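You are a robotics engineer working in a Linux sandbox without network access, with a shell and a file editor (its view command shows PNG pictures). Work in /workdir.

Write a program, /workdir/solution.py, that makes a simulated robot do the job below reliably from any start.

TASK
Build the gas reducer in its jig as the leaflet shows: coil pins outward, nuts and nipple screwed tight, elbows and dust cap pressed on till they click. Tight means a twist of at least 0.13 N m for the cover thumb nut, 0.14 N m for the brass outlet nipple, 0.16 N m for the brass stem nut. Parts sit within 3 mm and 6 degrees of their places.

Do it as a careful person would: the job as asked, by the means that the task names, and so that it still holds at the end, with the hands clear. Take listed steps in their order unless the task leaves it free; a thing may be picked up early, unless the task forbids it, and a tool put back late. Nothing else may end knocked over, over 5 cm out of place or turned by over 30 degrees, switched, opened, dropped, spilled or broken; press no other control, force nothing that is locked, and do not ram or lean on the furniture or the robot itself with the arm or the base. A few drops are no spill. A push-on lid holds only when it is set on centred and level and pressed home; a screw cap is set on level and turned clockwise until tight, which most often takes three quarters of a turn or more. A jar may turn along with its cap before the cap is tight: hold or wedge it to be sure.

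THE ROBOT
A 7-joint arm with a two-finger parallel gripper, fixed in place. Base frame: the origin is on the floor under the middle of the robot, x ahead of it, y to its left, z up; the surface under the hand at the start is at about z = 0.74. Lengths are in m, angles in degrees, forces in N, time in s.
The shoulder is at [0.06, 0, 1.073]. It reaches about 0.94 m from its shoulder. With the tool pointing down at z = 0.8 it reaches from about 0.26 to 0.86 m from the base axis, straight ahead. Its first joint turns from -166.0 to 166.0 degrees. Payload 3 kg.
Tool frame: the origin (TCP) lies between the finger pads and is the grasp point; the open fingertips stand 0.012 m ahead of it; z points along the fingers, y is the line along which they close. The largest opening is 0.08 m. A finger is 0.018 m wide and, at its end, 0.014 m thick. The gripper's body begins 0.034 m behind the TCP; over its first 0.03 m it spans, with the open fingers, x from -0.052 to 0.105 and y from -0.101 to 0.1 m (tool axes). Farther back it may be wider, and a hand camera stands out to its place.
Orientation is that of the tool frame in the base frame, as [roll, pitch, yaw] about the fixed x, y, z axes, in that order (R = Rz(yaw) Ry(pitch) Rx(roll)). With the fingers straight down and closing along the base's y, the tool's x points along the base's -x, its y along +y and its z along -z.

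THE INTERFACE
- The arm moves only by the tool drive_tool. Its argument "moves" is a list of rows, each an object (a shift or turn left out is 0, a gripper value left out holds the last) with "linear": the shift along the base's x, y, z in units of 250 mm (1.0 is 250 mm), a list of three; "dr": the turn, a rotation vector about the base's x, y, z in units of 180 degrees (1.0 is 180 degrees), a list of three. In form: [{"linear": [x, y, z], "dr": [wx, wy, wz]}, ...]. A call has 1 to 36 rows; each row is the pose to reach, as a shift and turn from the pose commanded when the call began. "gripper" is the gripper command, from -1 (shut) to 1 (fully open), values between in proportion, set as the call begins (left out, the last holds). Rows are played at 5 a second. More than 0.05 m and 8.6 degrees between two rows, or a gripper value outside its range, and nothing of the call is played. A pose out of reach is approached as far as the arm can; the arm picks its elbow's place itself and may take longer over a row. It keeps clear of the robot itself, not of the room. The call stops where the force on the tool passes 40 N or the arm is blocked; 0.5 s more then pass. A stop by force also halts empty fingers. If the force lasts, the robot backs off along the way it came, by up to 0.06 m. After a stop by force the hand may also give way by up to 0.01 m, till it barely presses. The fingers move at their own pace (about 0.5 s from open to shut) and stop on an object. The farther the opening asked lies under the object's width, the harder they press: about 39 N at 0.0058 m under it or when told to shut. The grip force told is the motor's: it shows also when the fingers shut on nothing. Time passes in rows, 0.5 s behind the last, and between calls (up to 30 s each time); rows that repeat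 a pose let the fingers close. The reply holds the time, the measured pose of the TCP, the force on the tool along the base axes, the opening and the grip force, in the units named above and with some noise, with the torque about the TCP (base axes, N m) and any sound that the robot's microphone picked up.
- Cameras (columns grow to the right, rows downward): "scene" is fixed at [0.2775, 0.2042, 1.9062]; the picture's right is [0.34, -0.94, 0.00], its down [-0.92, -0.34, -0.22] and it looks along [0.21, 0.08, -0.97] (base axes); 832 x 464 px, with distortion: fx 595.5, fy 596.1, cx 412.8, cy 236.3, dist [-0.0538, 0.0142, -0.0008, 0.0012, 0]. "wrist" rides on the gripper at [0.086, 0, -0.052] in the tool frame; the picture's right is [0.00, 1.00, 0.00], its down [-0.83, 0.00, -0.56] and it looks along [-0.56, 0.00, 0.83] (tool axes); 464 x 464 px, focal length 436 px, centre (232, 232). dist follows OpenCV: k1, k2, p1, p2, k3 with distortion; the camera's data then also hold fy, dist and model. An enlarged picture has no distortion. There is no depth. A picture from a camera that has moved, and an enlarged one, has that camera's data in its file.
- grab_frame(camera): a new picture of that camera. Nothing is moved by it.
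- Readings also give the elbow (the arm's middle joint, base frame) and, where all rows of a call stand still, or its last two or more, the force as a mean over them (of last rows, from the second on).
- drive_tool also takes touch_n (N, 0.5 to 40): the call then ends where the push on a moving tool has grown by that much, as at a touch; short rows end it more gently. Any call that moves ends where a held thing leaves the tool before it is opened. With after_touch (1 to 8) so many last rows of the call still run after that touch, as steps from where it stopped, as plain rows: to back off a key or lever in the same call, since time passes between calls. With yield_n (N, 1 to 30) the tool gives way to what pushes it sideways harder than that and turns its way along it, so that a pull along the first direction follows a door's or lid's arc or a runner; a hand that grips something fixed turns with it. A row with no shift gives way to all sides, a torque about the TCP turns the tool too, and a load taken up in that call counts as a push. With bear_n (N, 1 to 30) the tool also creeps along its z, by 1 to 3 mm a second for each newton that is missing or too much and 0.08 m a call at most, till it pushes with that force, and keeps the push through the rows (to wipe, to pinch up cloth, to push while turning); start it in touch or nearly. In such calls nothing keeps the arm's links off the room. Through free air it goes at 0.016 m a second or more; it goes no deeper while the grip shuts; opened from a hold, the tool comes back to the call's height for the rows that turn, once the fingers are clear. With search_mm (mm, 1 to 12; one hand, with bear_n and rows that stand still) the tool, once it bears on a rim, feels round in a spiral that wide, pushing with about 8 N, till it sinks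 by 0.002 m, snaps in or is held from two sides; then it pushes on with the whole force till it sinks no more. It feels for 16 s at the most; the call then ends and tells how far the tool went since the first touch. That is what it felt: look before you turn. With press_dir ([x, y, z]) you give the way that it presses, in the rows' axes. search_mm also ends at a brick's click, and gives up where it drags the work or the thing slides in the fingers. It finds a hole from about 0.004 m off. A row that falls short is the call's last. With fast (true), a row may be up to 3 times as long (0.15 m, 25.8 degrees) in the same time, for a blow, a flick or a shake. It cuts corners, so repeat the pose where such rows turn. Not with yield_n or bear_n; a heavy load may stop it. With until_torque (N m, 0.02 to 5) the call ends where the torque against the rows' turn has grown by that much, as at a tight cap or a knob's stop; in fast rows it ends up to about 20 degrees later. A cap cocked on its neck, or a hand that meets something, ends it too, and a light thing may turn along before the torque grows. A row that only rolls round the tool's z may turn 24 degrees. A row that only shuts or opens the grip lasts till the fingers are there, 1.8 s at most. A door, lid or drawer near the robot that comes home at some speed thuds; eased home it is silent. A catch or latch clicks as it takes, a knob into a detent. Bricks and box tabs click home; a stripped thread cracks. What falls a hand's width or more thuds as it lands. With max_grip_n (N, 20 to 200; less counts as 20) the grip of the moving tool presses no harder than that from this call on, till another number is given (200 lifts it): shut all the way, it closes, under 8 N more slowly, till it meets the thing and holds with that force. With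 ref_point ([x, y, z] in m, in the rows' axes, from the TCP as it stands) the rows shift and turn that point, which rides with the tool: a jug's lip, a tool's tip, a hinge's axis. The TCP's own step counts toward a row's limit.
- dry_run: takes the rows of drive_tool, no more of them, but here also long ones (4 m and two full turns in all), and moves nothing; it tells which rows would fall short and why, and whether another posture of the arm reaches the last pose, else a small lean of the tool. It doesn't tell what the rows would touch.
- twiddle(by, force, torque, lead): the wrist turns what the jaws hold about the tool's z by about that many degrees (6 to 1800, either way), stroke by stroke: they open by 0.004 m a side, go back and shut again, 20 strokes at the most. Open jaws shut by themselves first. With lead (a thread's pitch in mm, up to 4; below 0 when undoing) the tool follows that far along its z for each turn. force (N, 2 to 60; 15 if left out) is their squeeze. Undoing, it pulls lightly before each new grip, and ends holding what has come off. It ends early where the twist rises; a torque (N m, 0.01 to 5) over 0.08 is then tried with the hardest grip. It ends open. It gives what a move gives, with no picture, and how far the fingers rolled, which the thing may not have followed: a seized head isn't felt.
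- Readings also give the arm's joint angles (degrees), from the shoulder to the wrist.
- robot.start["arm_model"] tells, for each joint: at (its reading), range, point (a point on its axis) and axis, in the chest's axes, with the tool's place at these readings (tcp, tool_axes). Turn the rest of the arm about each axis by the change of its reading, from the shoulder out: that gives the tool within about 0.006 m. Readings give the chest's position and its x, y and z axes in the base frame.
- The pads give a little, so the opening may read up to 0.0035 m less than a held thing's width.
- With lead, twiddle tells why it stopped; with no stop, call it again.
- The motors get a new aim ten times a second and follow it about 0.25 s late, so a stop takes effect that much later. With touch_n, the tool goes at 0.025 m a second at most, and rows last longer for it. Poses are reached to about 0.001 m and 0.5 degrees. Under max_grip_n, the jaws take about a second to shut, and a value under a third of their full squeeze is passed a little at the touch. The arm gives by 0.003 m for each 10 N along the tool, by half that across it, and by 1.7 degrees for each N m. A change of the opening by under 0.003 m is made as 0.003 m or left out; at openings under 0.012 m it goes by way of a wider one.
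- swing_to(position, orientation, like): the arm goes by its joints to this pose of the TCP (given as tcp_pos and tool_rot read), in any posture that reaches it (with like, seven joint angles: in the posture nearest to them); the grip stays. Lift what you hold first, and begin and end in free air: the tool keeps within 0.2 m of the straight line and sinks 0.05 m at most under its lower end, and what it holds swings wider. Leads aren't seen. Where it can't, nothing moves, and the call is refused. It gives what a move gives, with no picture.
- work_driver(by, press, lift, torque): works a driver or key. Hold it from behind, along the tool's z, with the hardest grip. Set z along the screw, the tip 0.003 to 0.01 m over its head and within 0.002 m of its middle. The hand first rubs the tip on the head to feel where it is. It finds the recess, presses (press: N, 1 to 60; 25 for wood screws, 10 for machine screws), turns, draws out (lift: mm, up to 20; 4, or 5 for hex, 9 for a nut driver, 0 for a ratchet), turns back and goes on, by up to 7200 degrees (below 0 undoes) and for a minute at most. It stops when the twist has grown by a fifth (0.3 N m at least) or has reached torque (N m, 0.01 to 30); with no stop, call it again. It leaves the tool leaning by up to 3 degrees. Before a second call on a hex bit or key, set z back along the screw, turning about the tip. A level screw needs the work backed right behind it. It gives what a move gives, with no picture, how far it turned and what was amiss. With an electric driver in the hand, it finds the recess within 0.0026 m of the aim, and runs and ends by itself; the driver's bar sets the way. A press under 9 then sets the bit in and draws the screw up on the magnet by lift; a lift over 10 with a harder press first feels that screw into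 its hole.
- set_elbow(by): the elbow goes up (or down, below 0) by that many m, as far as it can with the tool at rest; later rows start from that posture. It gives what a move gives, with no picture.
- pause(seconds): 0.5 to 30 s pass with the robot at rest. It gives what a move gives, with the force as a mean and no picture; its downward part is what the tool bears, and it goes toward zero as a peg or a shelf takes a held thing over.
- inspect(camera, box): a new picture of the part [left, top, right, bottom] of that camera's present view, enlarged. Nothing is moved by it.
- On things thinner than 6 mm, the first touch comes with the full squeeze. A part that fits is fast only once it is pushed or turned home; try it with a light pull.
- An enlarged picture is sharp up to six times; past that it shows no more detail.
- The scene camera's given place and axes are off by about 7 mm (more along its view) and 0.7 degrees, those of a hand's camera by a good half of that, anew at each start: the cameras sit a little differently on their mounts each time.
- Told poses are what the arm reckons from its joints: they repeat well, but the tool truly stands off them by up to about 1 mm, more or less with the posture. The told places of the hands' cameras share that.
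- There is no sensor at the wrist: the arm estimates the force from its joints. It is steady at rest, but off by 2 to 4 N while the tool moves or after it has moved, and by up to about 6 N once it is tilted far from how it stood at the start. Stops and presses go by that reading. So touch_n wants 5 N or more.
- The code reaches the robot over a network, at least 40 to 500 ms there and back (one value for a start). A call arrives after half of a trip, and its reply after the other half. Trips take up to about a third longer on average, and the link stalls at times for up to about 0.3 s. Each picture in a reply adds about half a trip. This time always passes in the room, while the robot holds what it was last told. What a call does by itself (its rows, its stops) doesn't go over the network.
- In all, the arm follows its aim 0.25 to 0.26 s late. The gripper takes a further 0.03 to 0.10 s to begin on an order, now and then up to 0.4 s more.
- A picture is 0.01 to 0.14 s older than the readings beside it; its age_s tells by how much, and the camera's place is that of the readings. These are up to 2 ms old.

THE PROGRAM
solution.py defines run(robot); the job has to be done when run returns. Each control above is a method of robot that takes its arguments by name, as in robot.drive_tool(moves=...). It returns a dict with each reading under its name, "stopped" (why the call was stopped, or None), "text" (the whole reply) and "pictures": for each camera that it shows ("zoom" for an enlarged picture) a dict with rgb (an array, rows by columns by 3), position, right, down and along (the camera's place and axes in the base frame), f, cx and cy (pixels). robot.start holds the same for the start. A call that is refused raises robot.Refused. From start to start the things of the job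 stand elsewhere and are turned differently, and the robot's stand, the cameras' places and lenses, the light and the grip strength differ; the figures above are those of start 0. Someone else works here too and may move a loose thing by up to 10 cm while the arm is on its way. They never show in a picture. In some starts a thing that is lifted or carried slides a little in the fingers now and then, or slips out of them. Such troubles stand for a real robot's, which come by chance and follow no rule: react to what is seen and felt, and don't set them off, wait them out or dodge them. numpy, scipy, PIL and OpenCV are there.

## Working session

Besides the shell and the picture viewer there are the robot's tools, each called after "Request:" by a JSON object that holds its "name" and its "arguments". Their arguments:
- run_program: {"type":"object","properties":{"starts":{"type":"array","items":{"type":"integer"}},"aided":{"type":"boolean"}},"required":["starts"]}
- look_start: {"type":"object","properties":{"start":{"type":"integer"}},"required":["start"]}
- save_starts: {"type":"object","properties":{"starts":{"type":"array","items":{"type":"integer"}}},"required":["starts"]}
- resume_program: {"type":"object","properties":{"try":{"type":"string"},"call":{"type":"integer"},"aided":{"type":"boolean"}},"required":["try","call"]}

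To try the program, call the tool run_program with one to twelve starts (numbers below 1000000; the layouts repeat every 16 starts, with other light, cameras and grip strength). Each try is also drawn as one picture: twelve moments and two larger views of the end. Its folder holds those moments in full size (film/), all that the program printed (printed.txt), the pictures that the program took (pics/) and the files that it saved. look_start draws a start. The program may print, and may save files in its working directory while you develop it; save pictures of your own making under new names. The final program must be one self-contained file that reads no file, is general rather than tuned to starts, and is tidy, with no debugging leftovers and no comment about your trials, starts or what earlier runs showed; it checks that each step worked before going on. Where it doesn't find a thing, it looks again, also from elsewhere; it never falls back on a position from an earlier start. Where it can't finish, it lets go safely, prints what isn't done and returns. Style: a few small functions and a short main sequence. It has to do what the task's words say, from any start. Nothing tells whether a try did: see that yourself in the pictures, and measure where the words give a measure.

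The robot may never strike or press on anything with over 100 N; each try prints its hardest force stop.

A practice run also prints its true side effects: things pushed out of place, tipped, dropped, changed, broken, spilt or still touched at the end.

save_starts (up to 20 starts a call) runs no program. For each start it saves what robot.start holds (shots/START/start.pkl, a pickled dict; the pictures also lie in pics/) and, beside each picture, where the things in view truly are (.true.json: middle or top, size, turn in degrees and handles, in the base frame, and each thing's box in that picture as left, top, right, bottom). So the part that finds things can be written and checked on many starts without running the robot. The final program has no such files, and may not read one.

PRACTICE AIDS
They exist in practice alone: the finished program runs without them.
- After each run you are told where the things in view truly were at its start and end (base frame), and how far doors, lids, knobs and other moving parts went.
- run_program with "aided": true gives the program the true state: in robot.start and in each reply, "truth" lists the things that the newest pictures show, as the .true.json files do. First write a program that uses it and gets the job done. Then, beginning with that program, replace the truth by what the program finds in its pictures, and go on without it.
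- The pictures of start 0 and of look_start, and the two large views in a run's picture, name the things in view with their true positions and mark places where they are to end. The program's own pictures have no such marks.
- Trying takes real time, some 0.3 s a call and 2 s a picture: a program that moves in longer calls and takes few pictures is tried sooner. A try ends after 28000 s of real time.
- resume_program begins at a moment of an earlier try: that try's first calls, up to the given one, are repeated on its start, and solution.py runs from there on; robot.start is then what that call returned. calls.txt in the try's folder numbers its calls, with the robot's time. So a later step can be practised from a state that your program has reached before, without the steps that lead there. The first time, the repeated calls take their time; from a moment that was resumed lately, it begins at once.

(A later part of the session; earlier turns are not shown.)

```bash
cd /workdir; cat src/g_seeing.py
```

```text
# ---------------------------------------------------------------- finding things

CELL = 4
CHART = (600, 600)
SPOTS = [polar(radius, bearing) for radius, step in ((390, 32), (690, 21)) for bearing in range(-130, 140, step)]
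OTHER_SPOTS = [polar(radius, bearing) for radius, step in ((300, 30), (540, 20), (840, 16)) for bearing in range(-120, 130, step)]


def chart_cells(points):
    """Where points lie on a chart, which is a coarse map of the bench."""
    return tuple(np.moveaxis(np.clip((points[..., :2] + 1200) // CELL, 0, 599).astype(int), -1, 0))


def chart_point(cell):
    return np.append((np.array(cell) + 0.5) * CELL - 1200, 0)


def overview(point):
    """A tool pose, high over everything, from which the camera looks down on a point of the bench."""
    out, radii = (point - SHOULDER)[:2], (250, 390, 660, 890)
    place = polar(np.interp(norm(out), radii, (330, 420, 580, 640)), heading(out), 1060)
    return shift(*place) @ downward(heading(out), np.interp(norm(out), radii, (35, 30, 15, 5)))


def patches(mask, least):
    """The connected patches of a mask that have at least so many pixels, the largest first."""
    _, labels, stats, _ = cv2.connectedComponentsWithStats(mask.astype(np.uint8))
    return [labels == i for i in np.argsort(-stats[:, 4]) if i and stats[i, 4] >= least]


def best_rectangle(bare, length, width, open_side=False):
    """The pose of the rectangle on a chart that is least bare inside and most bare around; its +y side may be open."""
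    found, (x, y) = [], (np.indices((131, 131)) - 65) * CELL
    for yaw in range(0, 360 if open_side else 180, 2):
        u, v, _ = np.moveaxis(apply(turn(z=-yaw), np.stack([x, y, 0 * x], -1)), -1, 0)
        beyond = np.maximum(abs(u) - length / 2, abs(v) - width / 2)
        inside, rim = (beyond < 0) & (beyond > -25), (beyond >= 0) & (beyond < 12) & ((v < 0) | (not open_side))
        score = cv2.filter2D(np.float32(bare), -1, rim / rim.sum() - inside / inside.sum())
        found.append((score.max(), yaw, chart_point(np.unravel_index(score.argmax(), CHART))))
    _, yaw, middle = max(found, key=lambda triple: triple[0])
    return shift(*middle) @ turn(z=yaw)


def overlay(view, patch, thing, reach):
    """Slides a thing level to where it best fills a patch of the picture; returns how well, and the thing there."""
    scale = view.scale(thing.middle())
    mask = view.cover(apply(thing.pose, thing.part.shape.skin(round(min(0.9 / scale, 1.2), 1) + 0.1)))
    padded = np.pad(np.float32(patch), span := int(reach * scale) + 1)
    inside, around = (cv2.matchTemplate(padded, np.float32(m), cv2.TM_CCORR) for m in (mask, grown(mask, 5 * scale) & ~mask))
    score = inside / (mask.sum() + around + 1)
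    step = np.array(cv2.minMaxLoc(score)[3]) - span
    moved = view.on_level(view.project(thing.middle()) + step, thing.middle()[2]) - thing.middle()
    return float(score.max()), Thing(thing.part, shift(*moved) @ thing.pose)


def coloured(tints, colour):
    """The share of these tints that a part of this colour may show, from pale to deep."""
    off, way = tints - GREY, np.subtract(colour, GREY)
    depth = np.clip(off @ way / (way @ way + 1e-9), 0.6, 2.2)
    return (norm(off - np.outer(depth, way), axis=1) < 0.17 + 0.15 * norm(way)).mean()


def guesses(view, patch, green, level):
    """Things that would make about this patch in the picture, each with how well it fills it, the best first."""
    pixel, radius = cv2.minEnclosingCircle(np.float32(view.grid[patch]))
    radius /= view.scale(view.on_level(pixel, level))
    found = []
    for part in PARTS:
        for rest in part.rests if coloured(view.tint[patch] - green, part.colour) > 0.25 and 0.45 < part.radius / radius < 1.9 else ():
            at = view.on_level(pixel, level + apply(rest, part.middle)[2])
            period = part.period if abs(rest[2, 2]) > 0.99 else 360
            for sector in range(0, period, 90):
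                yaws = range(sector, min(period, sector + 90), 6 if part.radius > 25 else 15)
                things = [Thing(part, shift(*at[:2], level) @ turn(z=yaw) @ rest) for yaw in yaws]
                found.append(max((overlay(view, patch, thing, 0.6 * radius) for thing in things), key=lambda pair: pair[0]))
    return sorted(found, key=lambda pair: -pair[0])


def settle(view, thing, reach, others):
    """Fits a thing that rests within reach of its pose to the picture; returns it with the share of edges that match."""
    part, centre = thing.part, shift(*thing.middle())
    poses = [centre @ turn(z=a) @ inv(centre) @ thing.pose for a in (0, -3, 3, -6, 6)] + part.lookalikes(thing.pose)
    fits = [measure(view, part.shape, pose, shift(*apply(pose, part.middle)), (1, 1, 0.02, 0.01, 0.01, 4), others)
            for pose in scan(view.coarser(160), part.shape, poses, part.middle, reach, others)[:2]]
    return Thing(part, *max(fits, key=lambda pair: pair[1], default=(thing.pose, 0.0)))


def refit(view, thing, others):
    """Fits a thing that should be at its pose to the picture; another pose near by has to match clearly better."""
    part, frame = thing.part, view.facing(thing.middle())
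    poses = [frame @ shift(z=deeper) @ turn(x=tipped) @ inv(frame) @ thing.pose for deeper in (0, -4, 4, -8, 8) for tipped in (0, -8, 8)]
    starts = scan(view.coarser(200), part.shape, poses + part.lookalikes(thing.pose), part.middle, 10, others, frame[:3, 2])
    fits = [measure(view, part.shape, thing.pose, frame, (1, 1, 0.05, 1, 1, 1), others)]
    fits += [measure(view, part.shape, pose, frame, (1, 1, 1, 3, 2, 2), others) for pose in starts[:2]]
    return Thing(part, *max(fits, key=lambda pair: pair[1] + 0.07 * (pair is fits[0])))


class Bench:
    """What is known about the bench: its top, the fixtures, the parts, and other things that are in the way."""

    def __init__(self, arm):
        self.arm, self.level, self.green = arm, 740.0, np.array([-0.25, -0.16])
        self.bare, self.clutter = np.zeros(CHART, bool), np.ones(CHART, bool)
        self.fixtures, self.things = {}, []

    def top(self):
        """The chart of the whole top: the hull of what was seen bare."""
        chart, cells = np.zeros(CHART, np.uint8), cv2.findNonZero(np.uint8(grown(grown(self.bare, -3), 3)))
        return (chart if cells is None else cv2.fillConvexPoly(chart, cv2.convexHull(cells), 1)) > 0

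    def shapes(self, without=None):
        return join([shape.at(pose) for shape, pose in self.fixtures.items()]
                    + [thing.shape() for thing in self.things if thing is not without])

    def hiding(self, without=None):
        return self.shapes(without) + fingers(self.arm.gap).at(self.arm.pose)

    def relief(self, without=None):
        ground = np.kron(np.float32(self.level + 40 * (self.clutter & grown(self.top(), -1))), np.ones((CELL, CELL), np.float32))
        return Relief(ground).plus(self.shapes(without).skin(1.2))

    def travel(self, goal, load=NOTHING, relief=None, gap=None):
        self.arm.go(*route(self.arm, goal, relief or self.relief(), load), gap=gap)

    def busy(self, view):
        """The pixels that do not have the top's colour."""
        return norm(view.tint - self.green, axis=2) > 0.15

    def strange(self, view):
        """The pixels on the top that show something other than the top itself and the known things."""
        ground = view.on_level(view.grid, self.level)
        scale = view.scale(view.on_level(view.centre, self.level))
        known = view.cover(self.shapes().skin(1.2), 2.5 * scale + 1) | view.cover(LEAFLET.at(self.fixtures[LEAFLET]).skin(1.2), 10 * scale)
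        return self.busy(view) & grown(self.top(), -2)[chart_cells(ground)] & ~known

    def chart(self, view):
        greenish = view.tint[(view.tint < (-0.1, -0.02)).all(2)]
        if len(greenish) > 30000:
            self.green = np.median(greenish, axis=0)
        self.bare[chart_cells(view.on_level(view.grid[grown(~self.busy(view), -2)], self.level))] = True
        return view

    def sweep(self, spots):
        """Goes over those spots that lie on or near the top, always to the nearest, and yields a picture of each."""
        spots = [(spot, overview(spot)) for spot in spots]
        while True:
            near = grown(self.top(), 20)
            choice = [i for i, (spot, _) in enumerate(spots) if near[chart_cells(spot)] or not near.any()]
            if not choice:
                return
            self.travel(spots.pop(min(choice, key=lambda i: norm((spots[i][1] - self.arm.pose)[:3, 3])))[1], gap=80)
            yield self.chart(self.arm.view())

    def locate(self, shape, outline, turns, views):
        """The pose of a fixture whose base plate has about this outline on the chart."""
        plate = shape.solids[0][0]
        middle = (plate.low + plate.high) / 2
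        view = min(views, key=lambda v: norm(v.project(raised(outline, self.level)[:3, 3]) - v.centre))
        poses = [raised(outline, self.level) @ turn(z=a + b) @ shift(*-middle[:2]) for a in turns for b in (-3, 0, 3)]
        pose = scan(view, shape, poses, middle, 15)[0]
        return measure(view, shape, pose, pose, (2, 2, 0.05, 0.01, 0.01, 2))[0]

    def calibrate(self):
        """Fits the jig's pose and the camera's true place on the hand to pictures of the jig from all sides."""
        arm, jig, views = self.arm, self.fixtures[JIG], []
        for yaw, pitch in ((0, 30), (-75, 0), (45, 0), (165, 0)):
            tool = downward(azimuth(jig) + yaw, pitch)
            self.travel(shift(*apply(jig, (0, -20, 40)) - apply(tool @ arm.mount, (0, -25, 270))) @ tool)
            views.append(arm.view())
        sights = [(v, JIG, lambda x, v=v: inv(v.told @ nudge(x[6:])) @ jig @ nudge(x)) for v in views]
        x, match = fit(sights, (5, 5, 5, 0.2, 0.2, 2, 3, 3, 4, 0.4, 0.4, 0.4), (5, 4, 3, 2, 1.4, 1, 0.6, 0.4, 0.3))
        if match < 0.3:
            raise Trouble('the jig does not look as it should')
        self.fixtures[JIG], arm.correction = jig @ nudge(x), nudge(x[6:])
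        self.level = self.fixtures[JIG][2, 3]

    def recognise(self, centre, radius):
        """The part that lies about this point, from an enlarged picture; None if nothing there is one."""
        view = self.arm.view(centre, radius + 9)
        small, others = view.coarser(112), self.hiding().around(centre, radius + 150)
        strange = self.strange(small)
        patch = strange & (norm(small.grid - small.project(centre), axis=2) < (radius + 3) * small.scale(centre))
        found = guesses(small, patch, self.green, self.level) if patch.sum() > 20 else []
        things = [settle(view, guess, 6, others) for fill, guess in found[:12] if fill > max(0.3, found[0][0] - 0.35)]
        for thing in things:
            thing.match *= overlay(small, strange, thing, 0)[0] ** 0.5
        best = max((thing for thing in things if thing.match > 0.2), key=lambda thing: thing.match, default=None)
        if best and best.part is GASKET and best.pose[2, 3] > self.level + 6:
            poses = [raised(best.pose, -12) @ turn(z=a) for a in range(0, 180, 3)]
            self.fixtures[GASKET_REST] = scan(small, GASKET_REST, poses, np.zeros(3), 8)[0]
        return best

    def take_stock(self, view):
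        """Forgets the things that have gone from this picture, makes out the new ones, and charts what else is there."""
        open_view = ~view.cover(fingers(self.arm.gap).at(self.arm.pose).skin(0.3), 4)
        whole, bare = grown(np.pad(open_view, 1), -4)[1:-1, 1:-1], open_view & ~grown(self.busy(view), 3)
        self.things = [thing for thing in self.things if thing.fitted or not
                       (bare & (mask := view.cover(thing.points()))).sum() > 0.4 * mask.sum() + 20]
        strange, tried = self.strange(view) & open_view, np.zeros_like(bare)
        while found := patches(grown(strange & ~tried, 1), 90):
            pixel, radius = cv2.minEnclosingCircle(np.float32(view.grid[found[0]]))
            centre, before = view.on_level(pixel, self.level + 8), (strange & found[0]).sum()
            radius /= view.scale(centre)
            if 6 < radius < 110 and whole[found[0]].all() and (thing := self.recognise(centre, radius)):
                self.things.append(thing)
                strange &= self.strange(view)
            if (strange & found[0]).sum() > 0.8 * before:
                tried |= found[0]
        cells = chart_cells(view.on_level(view.grid, self.level))
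        for mask in [open_view] + patches(strange, 90):
            self.clutter[cells[0][mask], cells[1][mask]] = mask is not open_view

    def inspect(self, thing):
        """Where a thing in the fingers or in a fixture is, measured against the fixtures that show beside it."""
        middle, reach = thing.middle(), thing.part.radius + 12
        view, others = self.arm.view(middle, reach), self.hiding(thing).around(middle, 200)
        fixed = join(shape.at(pose) for shape, pose in self.fixtures.items()).around(middle, reach + 10)
        drift, match = measure(view, fixed, np.eye(4), view.facing(middle), (0.7, 0.7, 0.05, 0.01, 0.01, 0.01), others + thing.shape())
        return refit(View(view.picture, inv(view.told) @ inv(drift) @ view.pose) if match > 0.25 else view, thing, others)

    def check_rack(self):
        """Measures the rack anew, as it is light and may have been shifted."""
        self.travel(overview(self.fixtures[RACK][:3, 3]), gap=80)
        self.fixtures[RACK] = self.locate(RACK, raised(self.fixtures[RACK], -self.level), [0], [self.arm.view()])

    def loose(self, part):
        return [thing for thing in self.things if thing.part is part and not thing.fitted]

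    def search(self, found, near=()):
        """Looks over these places, then over all that is in doubt, then from other places, till `found` holds."""
        def doubtful():
            middles = [chart_point(np.argwhere(patch).mean(0)) for patch in patches(self.clutter & grown(self.top(), -2), 8)]
            return [point for point in middles if norm((point - SHOULDER)[:2]) < 920]

        for spots in (lambda: near, doubtful, lambda: SPOTS, doubtful, lambda: OTHER_SPOTS):
            views = self.sweep(spots())
            while not found() and (view := next(views, None)):
                self.take_stock(view)
        return found()

    def survey(self):
        """Finds the fixtures, learns how the camera sits, and takes stock of the parts."""
        self.chart(self.arm.view())
        views = list(self.sweep(SPOTS))
        for _ in range(2):
            self.fixtures[LEAFLET] = raised(best_rectangle(self.bare, 426, 100, True), self.level) @ shift(y=-52)
            if JIG not in self.fixtures:
                self.fixtures[JIG] = self.locate(JIG, best_rectangle(self.bare, 249, 221), (0, 90, 180, 270), views)
                self.calibrate()
                self.bare[:] = False
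                views = [self.chart(View(view.picture, self.arm.correction)) for view in views]
        self.fixtures[RACK] = self.locate(RACK, best_rectangle(self.bare, 220, 110), (0, 180), views)
        self.things += [Thing(part, self.fixtures[RACK] @ peg) for part, peg in PEGS.items()]
        for view in self.sweep(SPOTS):
            self.take_stock(view)
```

```bash
cd /workdir; cat src/h_work.py; cat dev/hooks.py
```

```text
# ---------------------------------------------------------------- handling parts

@dataclass
class Step:
    """A part and its place in the jig. The fingers bring it to `stop` over that place, or to `slack` over it at the least."""
    part: Part
    place: np.ndarray
    stop: float = 0.0
    slack: float = 2.5
    press: float = 0.0
    twist: float = 0.0
    pitch: float = 1.0


def free_spots(bench, relief, count=2):
    """Places in easy reach that have the most room around them."""
    free = grown(bench.top(), -5) & (relief.heights[::CELL, ::CELL] < bench.level + 1)
    distance = norm(np.moveaxis(np.indices(CHART), 0, -1) * CELL - 1200 - SHOULDER[:2], axis=2)
    room = np.minimum(CELL * cv2.distanceTransform(np.uint8(free), cv2.DIST_L2, 3), 130) - np.maximum(abs(distance - 540) - 110, 0)
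    for _ in range(count):
        cell = np.unravel_index((room - abs(distance - 540) / 20).argmax(), CHART)
        cv2.circle(room, cell[::-1], 25, -999, -1)
        yield shift(*chart_point(cell)[:2], bench.level)


def plan(bench, thing, goal, lean):
    """The next carry for a thing, or None, and whether it ends at the goal rather than at a place to take it from anew."""
    part, relief, rack = thing.part, bench.relief(thing), bench.fixtures[RACK]

    def turned(places, rests):
        return [pose for place in places for yaw in range(0, 360, 15) for rest in rests
                if relief.clearance(pose := place @ turn(z=yaw) @ rest, part.points) > -13]

    def first(ways):
        return next((way for way in itertools.islice(ways, 8) if bench.arm.reaches([way.tool, way.end()])), None)

    def leading(ways, count, targets, lean):
        """Those of the first ways after which one of these targets can be reached, the easiest pair first."""
        pairs = [(way, next(carries(Thing(part, way.target), targets, relief, lean), None)) for way in itertools.islice(ways, count)]
        return [way for _, way in sorted((way.effort + after.effort, way) for way, after in pairs if after)]

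    if way := first(carries(thing, part.variants(goal), relief, lean)):
        return way, True
    spots, upright = list(free_spots(bench, relief)), thing.pose[2, 2] > 0.9
    stands = turned([rack @ hole for hole in part.holes], [np.eye(4)])
    if upright and part is not ELBOW or not part.holes:
        stands = turned(spots if upright else spots + [rack @ flat for flat in RACK_FLATS], part.rests[:1])
    way = first(leading(carries(thing, stands, relief, 56), 8, part.variants(goal), lean))
    if not way or way.effort > 16:
        way = first(leading(carries(thing, turned(spots, part.rests[1:]), relief, 56), 48, stands, 56)) or way
    return way, False


def rough_grasp(bench, thing):
    """A grasp across a thing's centre, however it lies: good enough to bring it to a better place."""
    points, relief, ways = thing.points(), bench.relief(), []
    for yaw, pitch in itertools.product(range(0, 360, 10), PITCHES):
        tool = shift(*points.mean(0)) @ downward(yaw, pitch) @ shift(z=-3)
        x, y, _ = apply(inv(tool), points).T
        width = 2 * abs(y[abs(x) < 11]).max() + 3
        if width < 74 and strain(tool) < 40 and on_pads(apply(inv(tool := lifted(tool, width, relief)), points.mean(0))):
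            ways.append(Carry(strain(tool) + width / 10 + abs(pitch) / 20, tool, inv(tool) @ thing.pose, width, None))
    for way in sorted(ways)[:12]:
        if bench.arm.reaches([way.tool]):
            return way
    raise Trouble(f'the hand cannot get at the {thing.part.name}')


def hover(bench, tool, part):
    """Brings the open hand to where the camera sees the part that the tool would hold at this pose."""
    relief, pose = bench.relief(), tool @ shift(z=-30 - part.radius)
    bench.travel(raised(pose, max(0, 10 - relief.clearance(pose, hand_points(80)))), relief=relief, gap=80)


def pick(bench, thing, way):
    """Looks closely at a thing and takes it, unless it lies otherwise than was planned for."""
    arm, part, before = bench.arm, thing.part, thing.pose
    hover(bench, way.tool, part)
    seen = settle(arm.view(thing.middle(), part.radius + 10), thing, 6, bench.hiding(thing).around(thing.middle(), 200))
    if seen.match < 0.25:
        raise Trouble(f'the {part.name} is not where it was')
    thing.pose = seen.pose
    moved = part.like(thing.pose, before) @ inv(before)
    if norm(turn_of(moved)) > 15:
        return False
    tool = moved @ way.tool
    arm.go(raised(tool, max(part.height, 20)), gap=opening(way.width), rest=0)
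    if arm.feel(tool) > 2:
        raise Trouble(f'the fingers met something on the way to the {part.name}')
    thing.held = inv(arm.pose) @ thing.pose
    arm.grip(0)
    if not arm.holding or way.target is not None and not -5 < arm.gap - way.width < 2:
        raise Trouble(f'the fingers missed the {part.name}')
    return True


def lower(bench, thing, target, slack, centre):
    """Lines the held thing up over its target and lowers it; returns whether it came to within `slack` of that."""
    arm, part = bench.arm, thing.part
    thing.pose = arm.pose @ thing.held
    seen = bench.inspect(thing)
    if seen.match < 0.22:
        raise Trouble(f'the {part.name} does not lie in the fingers as it should')
    thing.held = inv(arm.pose) @ seen.pose
    tool = part.like(target, seen.pose) @ inv(thing.held)
    arm.go(raised(tool, (arm.pose - tool)[2, 3] - 3))
    arm.feel(raised(tool, -1.5), stride=3)
    if centre or (arm.pose - tool)[2, 3] > slack:
        arm.drive([arm.aim] * 3, bear_n=8, search_mm=3, press_dir=[0, 0, -1])
    thing.pose = arm.pose @ thing.held
    return (arm.pose - tool)[2, 3] < slack


def bring(bench, thing, way, slack, centre=False):
    """Carries the held thing to its target."""
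    relief, body = bench.relief(thing), np.vstack([thing.part.points * (k, k, 1) for k in (1, 0.6, 0.1)])
    above = 8 - relief.clearance(way.target, body)
    bench.travel(raised(way.end(), above), apply(thing.held, body), relief)
    for _ in range(3):
        if lower(bench, thing, way.target, slack, centre):
            return
        bench.arm.go(raised(bench.arm.aim, above - (thing.pose - way.target)[2, 3]))
    raise Trouble(f'the {thing.part.name} does not go in')


def let_go(bench, thing):
    """Opens the fingers and lifts them clear of the thing."""
    arm, thing.held = bench.arm, None
    arm.grip(min(arm.gap + 9, 80) if arm.holding else max(arm.gap, 20))
    arm.go(raised(arm.aim, thing.part.height + 12), rest=0)


def seated(bench, thing, tool):
    """Looks from up to three sides whether a thing stands at its pose; if it is seen elsewhere, that is noted."""
    part, centre = thing.part, shift(*thing.middle())
    sides = sorted((centre @ downward(leaning(tool)[0] + a) for a in (60, -60, 120, -120, 180)), key=strain)
    for side in [tool] + sides[:2]:
        hover(bench, side, part)
        seen = bench.inspect(thing)
        off = inv(thing.pose) @ part.like(seen.pose, thing.pose)
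        if seen.match > 0.25 and norm(apply(off, part.middle) - part.middle) < 2.5 and norm(turn_of(off)) < 5:
            return True
    if seen.match < 0.3:
        raise Trouble(f'the {part.name} did not stay where it was put')
    thing.pose = seen.pose
    return False


def set_aside(bench, thing):
    """Puts the held thing down on a free place, whichever way it lies in the fingers."""
    arm, relief, lean = bench.arm, bench.relief(thing), leaning(bench.arm.aim)[1:]
    load, middle = apply(thing.held, thing.part.points), apply(thing.held, thing.part.middle)
    tools = [spot @ downward(yaw, *lean) @ shift(*-middle) for spot in free_spots(bench, relief) for yaw in range(0, 360, 15)]
    tools = [raised(tool, -relief.clearance(tool, np.vstack([load, hand_points(opening(arm.gap))]))) for tool in tools]
    tool = min(tools, key=lambda tool: strain(tool) + tool[2, 3] / 2)
    bench.travel(raised(tool, 25), load, relief)
    arm.feel(raised(tool, -1))


def start_over(bench, thing):
    """Frees the hand, forgets where the thing was and looks for it there."""
    arm, count, places = bench.arm, len(bench.loose(thing.part)), [thing.middle()]
    try:
        if arm.holding and thing.held is not None:
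            set_aside(bench, thing)
    finally:
        if thing.held is not None:
            places.insert(0, apply(arm.pose @ thing.held, thing.part.middle))
        let_go(bench, thing)
        bench.things.remove(thing)
    bench.search(lambda: len(bench.loose(thing.part)) >= count, places)


def press_home(arm, step, clicks):
    """Presses till a click has been heard, or else till the part withstands a light pull."""
    for force in (step.press, step.press + 6):
        arm.drive([arm.aim] * 12, bear_n=force)
        if arm.clicks > clicks:
            return
    if arm.feel(raised(arm.pose, 14), stride=2) < 4:
        raise Trouble(f'the {step.part.name} does not click home')


def screw_tight(arm, step):
    for _ in range(5):
        reply = arm.read(arm.robot.twiddle(by=1800, force=15, torque=step.twist, lead=step.pitch))
        if 'torque asked for' in (reply['stopped'] or ''):
            return
    raise Trouble(f'the {step.part.name} does not get tight')


def advance(bench, thing, step, rough):
    """Carries a thing once, into its place or to where it can be taken better; returns whether it is fitted."""
    arm, part, goal = bench.arm, thing.part, bench.fixtures[JIG] @ step.place
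    if part.holes and thing.pose[2, 2] < 0.9:
        bench.check_rack()
    way, final = (None, False) if rough else plan(bench, thing, raised(goal, step.stop), 3 if step.press or step.twist else 25)
    way, clicks = way or rough_grasp(bench, thing), arm.clicks
    if not pick(bench, thing, way):
        return False
    if way.target is None:
        start_over(bench, thing)
        return False
    bring(bench, thing, way, step.slack - step.stop if final else 3, final and step.twist)
    tool = arm.aim
    if final and step.press:
        press_home(arm, step, clicks)
    if final and step.twist:
        screw_tight(arm, step)
    let_go(bench, thing)
    thing.pose = part.like(goal if final else way.target, thing.pose)
    thing.fitted = final and seated(bench, thing, tool)
    arm.relax()
    return thing.fitted


def fit_part(bench, step):
    """Finds the step's part and works on it till it is seen in its place."""
    part, thing, troubles = step.part, None, 0
    for _ in range(14):
        if thing not in bench.things:
            if not (things := bench.search(lambda: bench.loose(part))):
                raise Trouble(f'no {part.name} is to be found')
            thing = sorted(things, key=lambda thing: -thing.match)[troubles // 2 % len(things)]
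        try:
            if advance(bench, thing, step, troubles == 3):
                return
            troubles += troubles == 3
        except Trouble as trouble:
            print(f'Trying again, since {trouble}.')
            troubles += 1
            start_over(bench, thing)
    raise Trouble(f'the {part.name} cannot be fitted')


STEPS = [Step(NARROW_SPRING, shift(30, 0, 24)), Step(SEAT, shift(-32, 0, 24.8)), Step(LEVER, shift(z=42)),
         Step(GASKET, shift(z=56), 4.5, 12), Step(DIAPHRAGM, shift(z=57.5)), Step(WIDE_SPRING, shift(z=60.4)),
         Step(COVER, shift(z=59.2), slack=3.5), *(Step(THUMB_NUT, shift(x, y, 62.5), 4, 9, twist=0.2) for x, y in STUDS),
         Step(STRAINER, shift(94, 0, 32), 3, 12), Step(COPPER_WASHER, shift(0, -98, 46), 3, 6),
         Step(CAP, shift(94, 0, 42.2), slack=4, press=25), Step(NIPPLE, shift(0, -98, 35.2), 4, 11, twist=0.21, pitch=1.5),
         *(Step(ELBOW, shift(x, -98, 32) @ turn(z=-90), 2, 8, press=25) for x in (-46, 46)),
         Step(COIL, shift(-102, 0, 46)), Step(STEEL_WASHER, shift(-102, 0, 85), 3, 6),
         Step(STEM_NUT, shift(-102, 0, 86.8), 4, 9, twist=0.24)]


def run(robot):
    bench, steps = Bench(Arm(robot)), list(STEPS)
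    try:
        bench.survey()
        while steps:
            fit_part(bench, steps[0])
            steps.pop(0)
        print('The gas reducer is built.')
    except (Trouble, robot.Refused) as trouble:
        print(f'Stopped, since {trouble}. Not fitted: {", ".join(step.part.name for step in steps)}.')
    bench.arm.go(raised(bench.arm.aim, 80), gap=80)


# ======== dev hooks
import pickle, time
np.set_printoptions(precision=2, suppress=True, linewidth=200)
_n=[0]; PICS=[]; LOUD=[True]
def _overlay(view,shape,pose,im,col):
    seen=inv(view.pose)@pose
    p,t=view.visible(shape,seen)
    if len(p):
      for u in view.pixels(apply(seen,p)): cv2.circle(im,tuple(np.round(u*8).astype(int)),8,col,-1,cv2.LINE_AA,3)
def _shot(view,shape,pose,others,text):
    _n[0]+=1
    im=np.clip(view.rgb[...,::-1]*1.3,0,255).astype(np.uint8)
    if shape is not None: _overlay(view,shape+others.plain().at(inv(pose)),pose,im,(0,255,255))
    cv2.putText(im,text,(3,456),0,.6,(255,255,255),2); cv2.imwrite(f'm{_n[0]:03d}.jpg',im); return f'm{_n[0]}'
_measure=measure
def measure(view,shape,pose,frame,spread,others=Shape()):
    out,m=_measure(view,shape,pose,frame,spread,others)
    LAST.append((view,(out@inv(pose)@frame-frame)[:3,3],round(m,2))); del LAST[:-9]
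    if LOUD[0]:
        D=inv(frame)@out@inv(pose)@frame
        print('  ',_shot(view,shape,out,others,f'{m:.2f}'),'d',D[:3,3],turn_of(D),'match',round(m,2))
    return out,m
_recognise=Bench.recognise; RECS=[]
def _rec(self,centre,radius):
    LOUD[0]=False; t0=time.process_time(); before=list(self.things)
    t=_recognise(self,centre,radius); LOUD[0]=True
    v=View(PICS[-1],self.arm.correction)
    RECS.append(dict(pic=PICS[-1],centre=centre,radius=radius,things=[(x.part.name,x.pose) for x in before],pose=self.arm.pose,gap=self.arm.gap,green=self.green,top=np.packbits(self.bare),got=t and (t.part.name,t.pose,t.match)))
    m=_shot(v,t and t.part.shape,t and t.pose,Shape(),f'{t.part.name} {t.match:.2f}' if t else 'none')
    print(' rec',m,np.round(centre[:2]),round(radius),t and (t.part.name,round(t.match,2),'tilt',round(angle(t.pose[:3,2],(0,0,1)))),round(time.process_time()-t0,1))
    return t
Bench.recognise=_rec
_fit=fit
def fit(sights,spread,*a):
    x,m=_fit(sights,spread,*a)
    if len(spread)==12: print('calib',x,m); pickle.dump([s[0].picture for s in sights],open('calib.pkl','wb'))
    return x,m
class Spy:
    def __init__(s,r): s.r=r; s.start=r.start; s.Refused=r.Refused; s.n=0; s.t=0
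    def __getattr__(s,name):
        def call(**k):
            r=getattr(s.r,name)(**k); s.n+=1
            if name in('inspect','grab_frame'): PICS[:]=PICS[-60:]+list(r['pictures'].values())
            elif name=='dry_run':
                if 'every row is in reach' not in r['text']: print('    dry',r['text'][:300].replace('\n',' | '))
            else:
                s.t=r['time']
                extra=[l for l in r['text'].split('\n') if l.split(':')[0] not in('time','tcp_pos','tool_rot','contact_force','wrist_torque','finger_gap','gripper_force','joint angles','elbow',"joints allow a turn about the tool's z of",'chest position','chest axes','mean force')]
                extra=list(dict.fromkeys(extra)); o={a:(round(float(b),2) if isinstance(b,float) else b) for a,b in k.items() if a!='moves'}
                extra=[e for e in extra if not e.startswith('stops so far')]
                if extra or (o and (list(o)!=['gripper'] or o['gripper']==-1)) or VERBOSE: print(f'    #{s.n}',name[:5],o,'t',r['time'],np.array(r['tcp_pos'])*1000,'F',r['contact_force'],'gap',round(r['finger_gap']*1000,1),r['gripper_force'],'j',np.round(r['joint angles']).astype(int),' | '.join(e.replace('the force on the tool changed by as much as was asked; the commanded pose now lies on the row\'s line, as far along as the tool got','TOUCH')[:260] for e in extra))
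            return r
        return call
VERBOSE=False
def state(b):
    return dict(fix={n:b.fixtures.get(s) for n,s in (('JIG',JIG),('RACK',RACK),('LEAFLET',LEAFLET),('GASKET_REST',GASKET_REST))},things=[(t.part.name,t.pose,t.match,t.fitted) for t in b.things],corr=b.arm.correction,mount=b.arm.mount,level=b.level,green=b.green,bare=b.bare,clutter=b.clutter,pose=b.arm.pose,joints=b.arm.joints)
def quiet(f):
    def run(robot):
        import sys,io,traceback
        out=sys.stdout; log=open('log.txt','w',buffering=1); sys.stdout=log; t0=time.time(); robot=Spy(robot)
        try: f(robot)
        except Exception: traceback.print_exc(file=log); print(traceback.format_exc()[-300:],file=out)
        finally: print('END real',round(time.time()-t0),'cpu',round(time.process_time()),'robot',robot.t); sys.stdout=out; log.close()
    return run
_plan=plan
def plan(bench,thing,goal,lean):
    t0=time.process_time(); way,final=_plan(bench,thing,goal,lean)
    print('== plan',thing.part.name,final,'t',bench.arm.robot.t,'#',bench.arm.robot.n,'at',thing.middle().round(),'tilt',round(angle(thing.pose[:3,2],(0,0,1))),*(('tool',leaning(way.tool).round(),'->',way.target[:3,3].round(),leaning(way.end()).round(),'w',way.width,'e %.1f cpu %.1f'%(way.effort,time.process_time()-t0)) if way else ('NO WAY',)))
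    pickle.dump(dict(state=state(bench)),open(f'state{bench.arm.robot.n}.pkl','wb')) if SAVE else 0
    return way,final
SAVE=True
_rough=rough_grasp
def rough_grasp(bench,thing):
    way=_rough(bench,thing); print('== rough',leaning(way.tool).round(),'w %.0f e %.1f'%(way.width,way.effort)); return way
_lower=lower
def lower(bench,thing,target,*a):
    ok=_lower(bench,thing,target,*a); print('  lowered',ok,'off',(thing.pose-target)[:3,3].round(1),'z',round(thing.pose[2,3]-bench.level,1)); return ok
_inspect=Bench.inspect; LAST=[]
def _ins(self,thing):
    LOUD[0]=False; LAST.clear(); seen=_inspect(self,thing); LOUD[0]=True
    v=LAST[-1][0]; A=self.arm.pose; L=thing.part.like(seen.pose,thing.pose)
    m=_shot(v,thing.part.shape,seen.pose,self.hiding(thing).around(thing.middle(),200),f'{seen.match:.2f}')
    print('  ',m,'hand' if thing.held is not None else 'check','d',((seen.middle()-thing.middle())@A[:3,:3]).round(1),(turn_of(L@inv(thing.pose))@A[:3,:3]).round(1),'drift',(LAST[0][1]@A[:3,:3]).round(1),'matches',np.array([x[2] for x in LAST]))
    return seen
Bench.inspect=_ins
_settle=settle
def settle(view,thing,reach,others):
    loud=LOUD[0]; LOUD[0]=False; seen=_settle(view,thing,reach,others); LOUD[0]=loud
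    if loud: print('  ',_shot(view,thing.part.shape,seen.pose,others,f'{seen.match:.2f}'),'look d',(seen.middle()-thing.middle()).round(1),'match %.2f'%seen.match)
    return seen
_survey=Bench.survey
def _sv(b):
    keep=[]; _c=b.chart
    def chart(v): keep.append(v.picture); return _c(v)
    b.chart=chart
    try: _survey(b)
    finally: pickle.dump(dict(state=state(b),recs=RECS,views=keep),open('survey.pkl','wb')); b.chart=_c
    print('survey',b.arm.robot.t,'missing',[p.name for p in PARTS if len(b.loose(p))<sum(s.part is p for s in STEPS)],'extra',[(p.name,[round(t.match,2) for t in b.loose(p)]) for p in PARTS if len(b.loose(p))>sum(s.part is p for s in STEPS)],'weak',[(t.part.name,round(t.match,2)) for t in b.things if t.match<.35])
Bench.survey=_sv
run=quiet(run)
```

```bash
cd /workdir; cat src/b_solids.py src/d_fitting.py
```

```text
# ---------------------------------------------------------------- solids

def steps_between(a, b, step):
    return np.linspace(a, b, int(norm(np.subtract(b, a)) / step) + 2)


def along_line(a, b, gap=1.0):
    """Points on a straight edge, with their tangents."""
    count = int(np.clip(norm(b - a) / gap + 0.37, 1, 24))
    points = a + np.outer((np.arange(count) + 0.5) / count, b - a)
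    return points, np.tile(unit(b - a), (count, 1))


def ring(radius, height, count):
    a = np.arange(count) * 2 * np.pi / count
    return np.stack([radius * np.cos(a), radius * np.sin(a), np.full(count, float(height))], 1)


class Lathe:
    """A turned solid: its outer and inner profile as (radius, height) from the bottom up."""

    def __init__(self, outer, inner=()):
        self.outer, self.inner = np.array(outer, float), np.array(inner, float).reshape(-1, 2)
        radius = self.outer[:, 0].max()
        self.low, self.high = np.array([-radius, -radius, outer[0][1]]), np.array([radius, radius, outer[-1][1]])

    def contains(self, p, margin):
        r, h = np.hypot(p[:, 0], p[:, 1]), p[:, 2]
        within = r < np.interp(h, self.outer[:, 1], self.outer[:, 0]) + margin
        if len(self.inner):
            within &= r > np.interp(h, self.inner[:, 1], self.inner[:, 0], left=-99, right=-99) - margin
        return within

    def edges(self, eye):
        for r, h in np.vstack([self.outer, self.inner]):
            points = ring(r, h, 120 if r > 25 else 40)
            yield points, unit(np.cross([0, 0, 1], points))
        for (r0, h0), (r1, h1) in zip(self.outer, self.outer[1:]):
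            if h1 - h0 > 1.5:
                cosine = (r0 + (eye[2] - h0) * (r1 - r0) / (h1 - h0)) / (norm(eye[:2]) + 1e-9)
                for side in (-1, 1) if abs(cosine) < 1 else ():
                    a = np.radians(heading(eye)) + side * np.arccos(cosine)
                    way = np.array([np.cos(a), np.sin(a)])
                    yield along_line(np.append(r0 * way, h0), np.append(r1 * way, h1), 0.6)

    @functools.cache
    def skin(self, step):
        back = self.inner[::-1] if len(self.inner) else self.outer[[-1, 0]] * (0, 1)
        profile = np.vstack([self.outer, back, self.outer[:1]])
        return np.vstack([ring(r, h, int(6.3 * r / step) + 1)
                          for a, b in zip(profile, profile[1:]) for r, h in steps_between(a, b, step)])


class Spring(Lathe):
    """A helix of round wire with flat ends."""

    def __init__(self, radius, height, turns, wire, flat=0.5):
        super().__init__([(radius + wire, 0), (radius + wire, height)])
        a = np.radians(np.arange(0, 360 * turns, 4))
        rise = np.interp(a / (2 * np.pi), [flat, turns - flat], [wire, height - wire])
        self.path = np.stack([radius * np.cos(a), radius * np.sin(a), rise], 1)
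        self.wire = wire

    def contains(self, p, margin):
        return np.zeros(len(p), bool)

    def edges(self, eye):
        path = self.path[::3]
        tangents = unit(np.gradient(path, axis=0))
        across = unit(np.cross(tangents, eye - path)) * self.wire
        return [(path + across, tangents), (path - across, tangents)]

    def skin(self, step):
        return np.vstack([self.path + side * self.wire * way for way in np.eye(3) for side in (-1, 1)])


class Block:
    """A box, given by its spans along x, y and z; its edges may be rounded."""

    def __init__(self, spans, rounding):
        self.low, self.high = np.array(spans, float).T
        self.rounding, self.core = rounding, (self.low + rounding, self.high - rounding)
        self.corners = np.array(list(itertools.product(*zip(*self.core))))

    def contains(self, p, margin):
        return norm(p - np.clip(p, *self.core), axis=1) <= max(self.rounding + margin, 0)

    def edges(self, eye):
        for i, k in itertools.product(range(8), (1, 2, 4)):
            if not i & k:
                points, tangents = along_line(self.corners[i], self.corners[i + k])
                for side in {-self.rounding, self.rounding}:
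                    yield points + side * unit(np.cross(tangents, eye - points)), tangents

    @functools.cache
    def skin(self, step):
        spans = [steps_between(a, b, step) for a, b in zip(self.low, self.high)]
        faces = [np.meshgrid(*(span[[0, -1]] if i == k else span for i, span in enumerate(spans))) for k in range(3)]
        return np.vstack([np.reshape(face, (3, -1)).T for face in faces])


class Shape:
    """Solids at their poses. Those that are not `drawn` hide things and take up room, but give no edges."""

    def __init__(self, solids=()):
        self.solids = list(solids)

    def __add__(self, other):
        return Shape(self.solids + other.solids)

    def at(self, pose):
        return Shape((solid, pose @ own, drawn) for solid, own, drawn in self.solids)

    def around(self, point, reach):
        """Only the solids that come within reach of a point."""
        def distance(solid, own):
            p = apply(inv(own), point)
            return norm(p - np.clip(p, solid.low, solid.high))

        return Shape(entry for entry in self.solids if distance(*entry[:2]) < reach)

    def plain(self):
        return Shape((solid, own, False) for solid, own, _ in self.solids)

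    def contains(self, points, margin):
        hit = np.zeros(len(points), bool)
        for solid, own, _ in self.solids:
            p = (points - own[:3, 3]) @ own[:3, :3]
            near = np.flatnonzero(((p > solid.low - margin) & (p < solid.high + margin)).all(1))
            hit[near] |= solid.contains(p[near], margin)
        return hit

    def edges(self, eye):
        """Points and tangents of all edges and outlines, for an eye at that place."""
        points, tangents = [NOTHING], [NOTHING]
        for solid, own, drawn in self.solids:
            for p, t in solid.edges(apply(inv(own), eye)) if drawn else ():
                points.append(apply(own, p))
                tangents.append(t @ own[:3, :3].T)
        return np.vstack(points), np.vstack(tangents)

    def hides(self, points, eye):
        steps = np.geomspace(0.5, min(130, 0.8 * norm(points - eye, axis=1).min()), 40)
        rays = points[:, None] + steps[:, None] * unit(eye - points)[:, None]
        return self.contains(rays.reshape(-1, 3), -0.12).reshape(len(points), -1).any(1)

    def skin(self, step):
        """Points all over the surface, that far apart."""
        return np.vstack([NOTHING] + [apply(own, solid.skin(step)) for solid, own, _ in self.solids])


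def one(solid):
    return Shape([(solid, np.eye(4), True)])


def lathe(outer, inner=(), x=0, y=0):
    return one(Lathe(outer, inner)).at(shift(x, y))


def block(*spans, rounding=0):
    return one(Block(spans, rounding))


def join(shapes):
    return sum(shapes, Shape())


# ---------------------------------------------------------------- fitting shapes to pictures

def grown(mask, by):
    """A mask grown by so many pixels, or shrunk if the number is negative."""
    disc = cv2.getStructuringElement(cv2.MORPH_ELLIPSE, (2 * int(abs(by)) + 1,) * 2)
    return (cv2.dilate if by > 0 else cv2.erode)(mask.astype(np.uint8), disc) > 0


class View:
    """A picture with its camera. `told` is the camera's pose as reported, `pose` the corrected one."""

    def __init__(self, picture, correction=np.eye(4)):
        self.picture, self.correction, self.rgb, self.f = picture, correction, picture['rgb'], picture['f']
        self.centre = np.array([picture['cx'], picture['cy']]) - 0.5
        self.size = np.array(self.rgb.shape[1::-1])
        axes = np.stack([picture['right'], picture['down'], picture['along']], 1)
        self.told = shift(*1000 * np.array(picture['position']))
        self.told[:3, :3] = Rotation.from_matrix(axes).as_matrix()
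        self.pose = self.told @ correction
        smooth = cv2.GaussianBlur(np.log(self.rgb.astype(np.float32) + 12), (0, 0), 1.1)
        self.slopes = [cv2.Sobel(smooth, -1, 1 - k, k, scale=1 / 8) for k in (0, 1)]
        self.noise = max(0.004, 3 * float(np.median(norm(self.slopes[0], axis=2))))

    def scale(self, point):
        """Pixels to a millimetre at that point."""
        return self.f / apply(inv(self.pose), point)[2]

    def coarser(self, size):
        lens = {key: self.picture[key] * size / self.size[0] for key in ('f', 'cx', 'cy')}
        rgb = cv2.resize(self.rgb, (size, size), interpolation=cv2.INTER_AREA)
        return View({**self.picture, **lens, 'rgb': rgb}, self.correction)

    def grid(self):
        return np.stack(np.meshgrid(*map(np.arange, self.size)), -1)

    def tint(self):
        """Red and blue against green at each pixel; shadows do not show in it."""
        log = np.log(cv2.GaussianBlur(self.rgb.astype(np.float32), (0, 0), 0.7) + 6)
        return log[..., ::2] - log[..., 1:2]

    def edginess(self):
        """For eight directions, how surely an edge runs across that direction at each pixel."""
        contrast = np.array([self.contrast(self.grid, way[:2]) for way in ring(1, 0, 16)[:8]], np.float32)
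        return contrast ** 2 / (contrast ** 2 + 6)

    def pixels(self, points):
        """Projects points that are given in the camera's axes."""
        return self.centre + self.f * points[..., :2] / np.maximum(points[..., 2:], 1)

    def project(self, points):
        return self.pixels(apply(inv(self.pose), points))

    def shows(self, pixels, border=3):
        return ((pixels > border) & (pixels < self.size - 1 - border)).all(-1)

    def cover(self, points, grow=0):
        """The mask of the pixels on which these surface points fall, grown by so many pixels."""
        mask, pixels = np.zeros(self.rgb.shape[:2], np.uint8), self.project(points)
        columns, rows = np.round(pixels[self.shows(pixels, -0.5)]).astype(int).T
        mask[rows, columns] = 1
        return grown(grown(mask, grow + 1), -1)

    def on_plane(self, pixels, point, normal):
        """The points that these pixels look at on the plane through a point."""
        flat = (np.asarray(pixels, float) - self.centre) / self.f
        rays = flat @ self.pose[:3, :2].T + self.pose[:3, 2]
        return self.pose[:3, 3] + rays * ((point - self.pose[:3, 3]) @ normal / (rays @ normal))[..., None]

    def on_level(self, pixels, z):
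        return self.on_plane(pixels, z * UP, UP)

    def facing(self, point):
        """A frame at a point, with its z along the line of sight and its x along the picture's rows."""
        frame, sight = shift(*point), unit(point - self.pose[:3, 3])
        across = unit(np.cross(self.pose[:3, 1], sight))
        frame[:3, :3] = np.stack([across, np.cross(sight, across), sight], 1)
        return frame

    def contrast(self, pixels, normals):
        """How steeply the colour changes at these pixels along these normals, in units of the grain."""
        grid = pixels.astype(np.float32)
        dx, dy = (cv2.remap(s, grid[..., 0], grid[..., 1], cv2.INTER_LINEAR) for s in self.slopes)
        across = norm(dx * normals[..., :1] + dy * normals[..., 1:], axis=-1)
        aside = norm(dx * normals[..., 1:] - dy * normals[..., :1], axis=-1)
        return np.maximum(across - aside, 0) / self.noise

    def outline(self, points, tangents):
        """Pixels and unit normals of edge points that are given in the camera's axes."""
        pixels = self.pixels(points)
        way = unit(self.pixels(points + 0.1 * tangents) - pixels)
        return pixels, way[..., ::-1] * (1, -1)

    def visible(self, shape, seen):
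        """The edge points and tangents of a shape that show when it has the pose `seen` in the camera's axes."""
        eye = inv(seen)[:3, 3]
        points, tangents = shape.edges(eye)
        keep = self.shows(self.pixels(apply(seen, points)))
        if keep.any():
            keep[keep] = ~shape.hides(points[keep], eye)
        return points[keep], tangents[keep]


def edge_marks(view, shape, seen, reach):
    """For each visible edge point: its pixel, its normal, and the picture's edges within reach along that."""
    points, tangents = view.visible(shape, seen)
    if len(points) < 8:
        return None
    pixels, normals = view.outline(apply(seen, points), tangents @ seen[:3, :3].T)
    scale = view.f / apply(seen, points)[:, 2].mean()
    span = int(np.ceil(max(3.0, reach * scale)))
    steps = np.arange(-span, span + 1)
    line = pixels[:, None] + steps[:, None] * normals[:, None]
    profile = sum(view.contrast(line + side * normals[:, None, ::-1] * (1, -1), normals[:, None])
                  for side in (-1.5, 0, 1.5)) / 3
    before, here, after = profile[:, :-2], profile[:, 1:-1], profile[:, 2:]
    peak = (here > before) & (here >= after) & (here > 0.7)
    offsets = steps[1:-1] + peak * 0.5 * (after - before) / np.maximum(2 * here - before - after, 1e-6)
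    return points, pixels, normals, offsets, peak * here ** 2 / (here ** 2 + 4), scale


def fit(sights, spread, widths=(1.0, 0.6, 0.35, 0.2, 0.12)):
    """Finds the numbers x that lay shapes on their pictures; returns them and the share of edges that match.

    A sight is (view, shape, seen), with seen(x) the shape's pose in the camera's axes. `spread` is how far each
    number is expected to lie from zero, and `widths` how far the edges may be off in each round.
    """
    x, prior = np.zeros(len(spread)), np.diag(1 / np.square(spread))
    for width in widths:
        terms = []
        for view, shape, seen in sights:
            marks = edge_marks(view, shape, seen(x), 2.5 * width)
            if marks:
                points, pixels, normals, offsets, weights, scale = marks
                moved = [view.pixels(apply(seen(x + d), points)) - pixels for d in 0.01 * np.eye(len(x))]
                slope = np.einsum('kni,ni->nk', moved, normals) / 0.01
                terms.append((slope, offsets, weights, max(0.7, width * scale)))
        if not terms:
            return x, 0.0
        step = np.zeros(len(x))
        for _ in range(8):
            matrix, vector, matched = prior.copy(), -prior @ x, []
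            for slope, offsets, weights, blur in terms:
                pull = weights * np.exp(-0.5 * ((offsets - (slope @ step)[:, None]) / blur) ** 2)
                matched.append(pull.max(1))
                pull /= (pull.sum(1, keepdims=True) + 0.15) * (2 * blur) ** 2
                matrix += slope.T @ (slope * pull.sum(1, keepdims=True))
                vector += slope.T @ (pull * offsets).sum(1)
            step = np.linalg.solve(matrix, vector)
        x = x + step
    return x, float(np.concatenate(matched).mean())


def slide(maps, layers, pixels, reach):
    """The mean of the maps under these pixels, for every shift of them within reach."""
    padded = np.pad(maps, ((0, 0), (reach, reach), (reach, reach)))
    windows = np.lib.stride_tricks.sliding_window_view(padded, (2 * reach + 1,) * 2, (1, 2))
    columns, rows = np.round(pixels).astype(int).T
    return windows[layers, rows, columns].mean(0)


def scan(view, shape, poses, middle, reach, others=Shape(), normal=UP):
    """Slides a shape in a plane from each of these poses over the picture; returns where they match, the best first."""
    found = []
    for pose in poses:
        seen, centre = inv(view.pose) @ pose, apply(pose, middle)
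        points, tangents = view.visible(shape + others.plain().at(inv(pose)), seen)
        if len(points) > 20:
            pixels, normals = view.outline(apply(seen, points), tangents @ seen[:3, :3].T)
            span = int(reach * view.scale(centre)) + 1
            score = slide(view.edginess, np.round(heading(normals.T) / 22.5).astype(int) % 8, pixels, span)
            step = np.array(np.unravel_index(score.argmax(), score.shape))[::-1] - span
            found.append((score.max(), shift(*view.on_plane(view.project(centre) + step, centre, normal) - centre) @ pose))
    return [pose for _, pose in sorted(found, key=lambda pair: -pair[0])]


def measure(view, shape, pose, frame, spread, others=Shape()):
    """Fits a shape near its pose; `spread` holds for shifts along and turns about the axes of the frame."""
    scene, camera = shape + others.plain().at(inv(pose)), inv(view.pose)
    widths = [w for w in (2.5, 1.6, 1.0, 0.6, 0.35, 0.2, 0.12) if w <= max(spread[:3])]
    x, match = fit([(view, scene, lambda x: camera @ frame @ nudge(x) @ inv(frame) @ pose)], spread, widths)
    return frame @ nudge(x) @ inv(frame) @ pose, match
```

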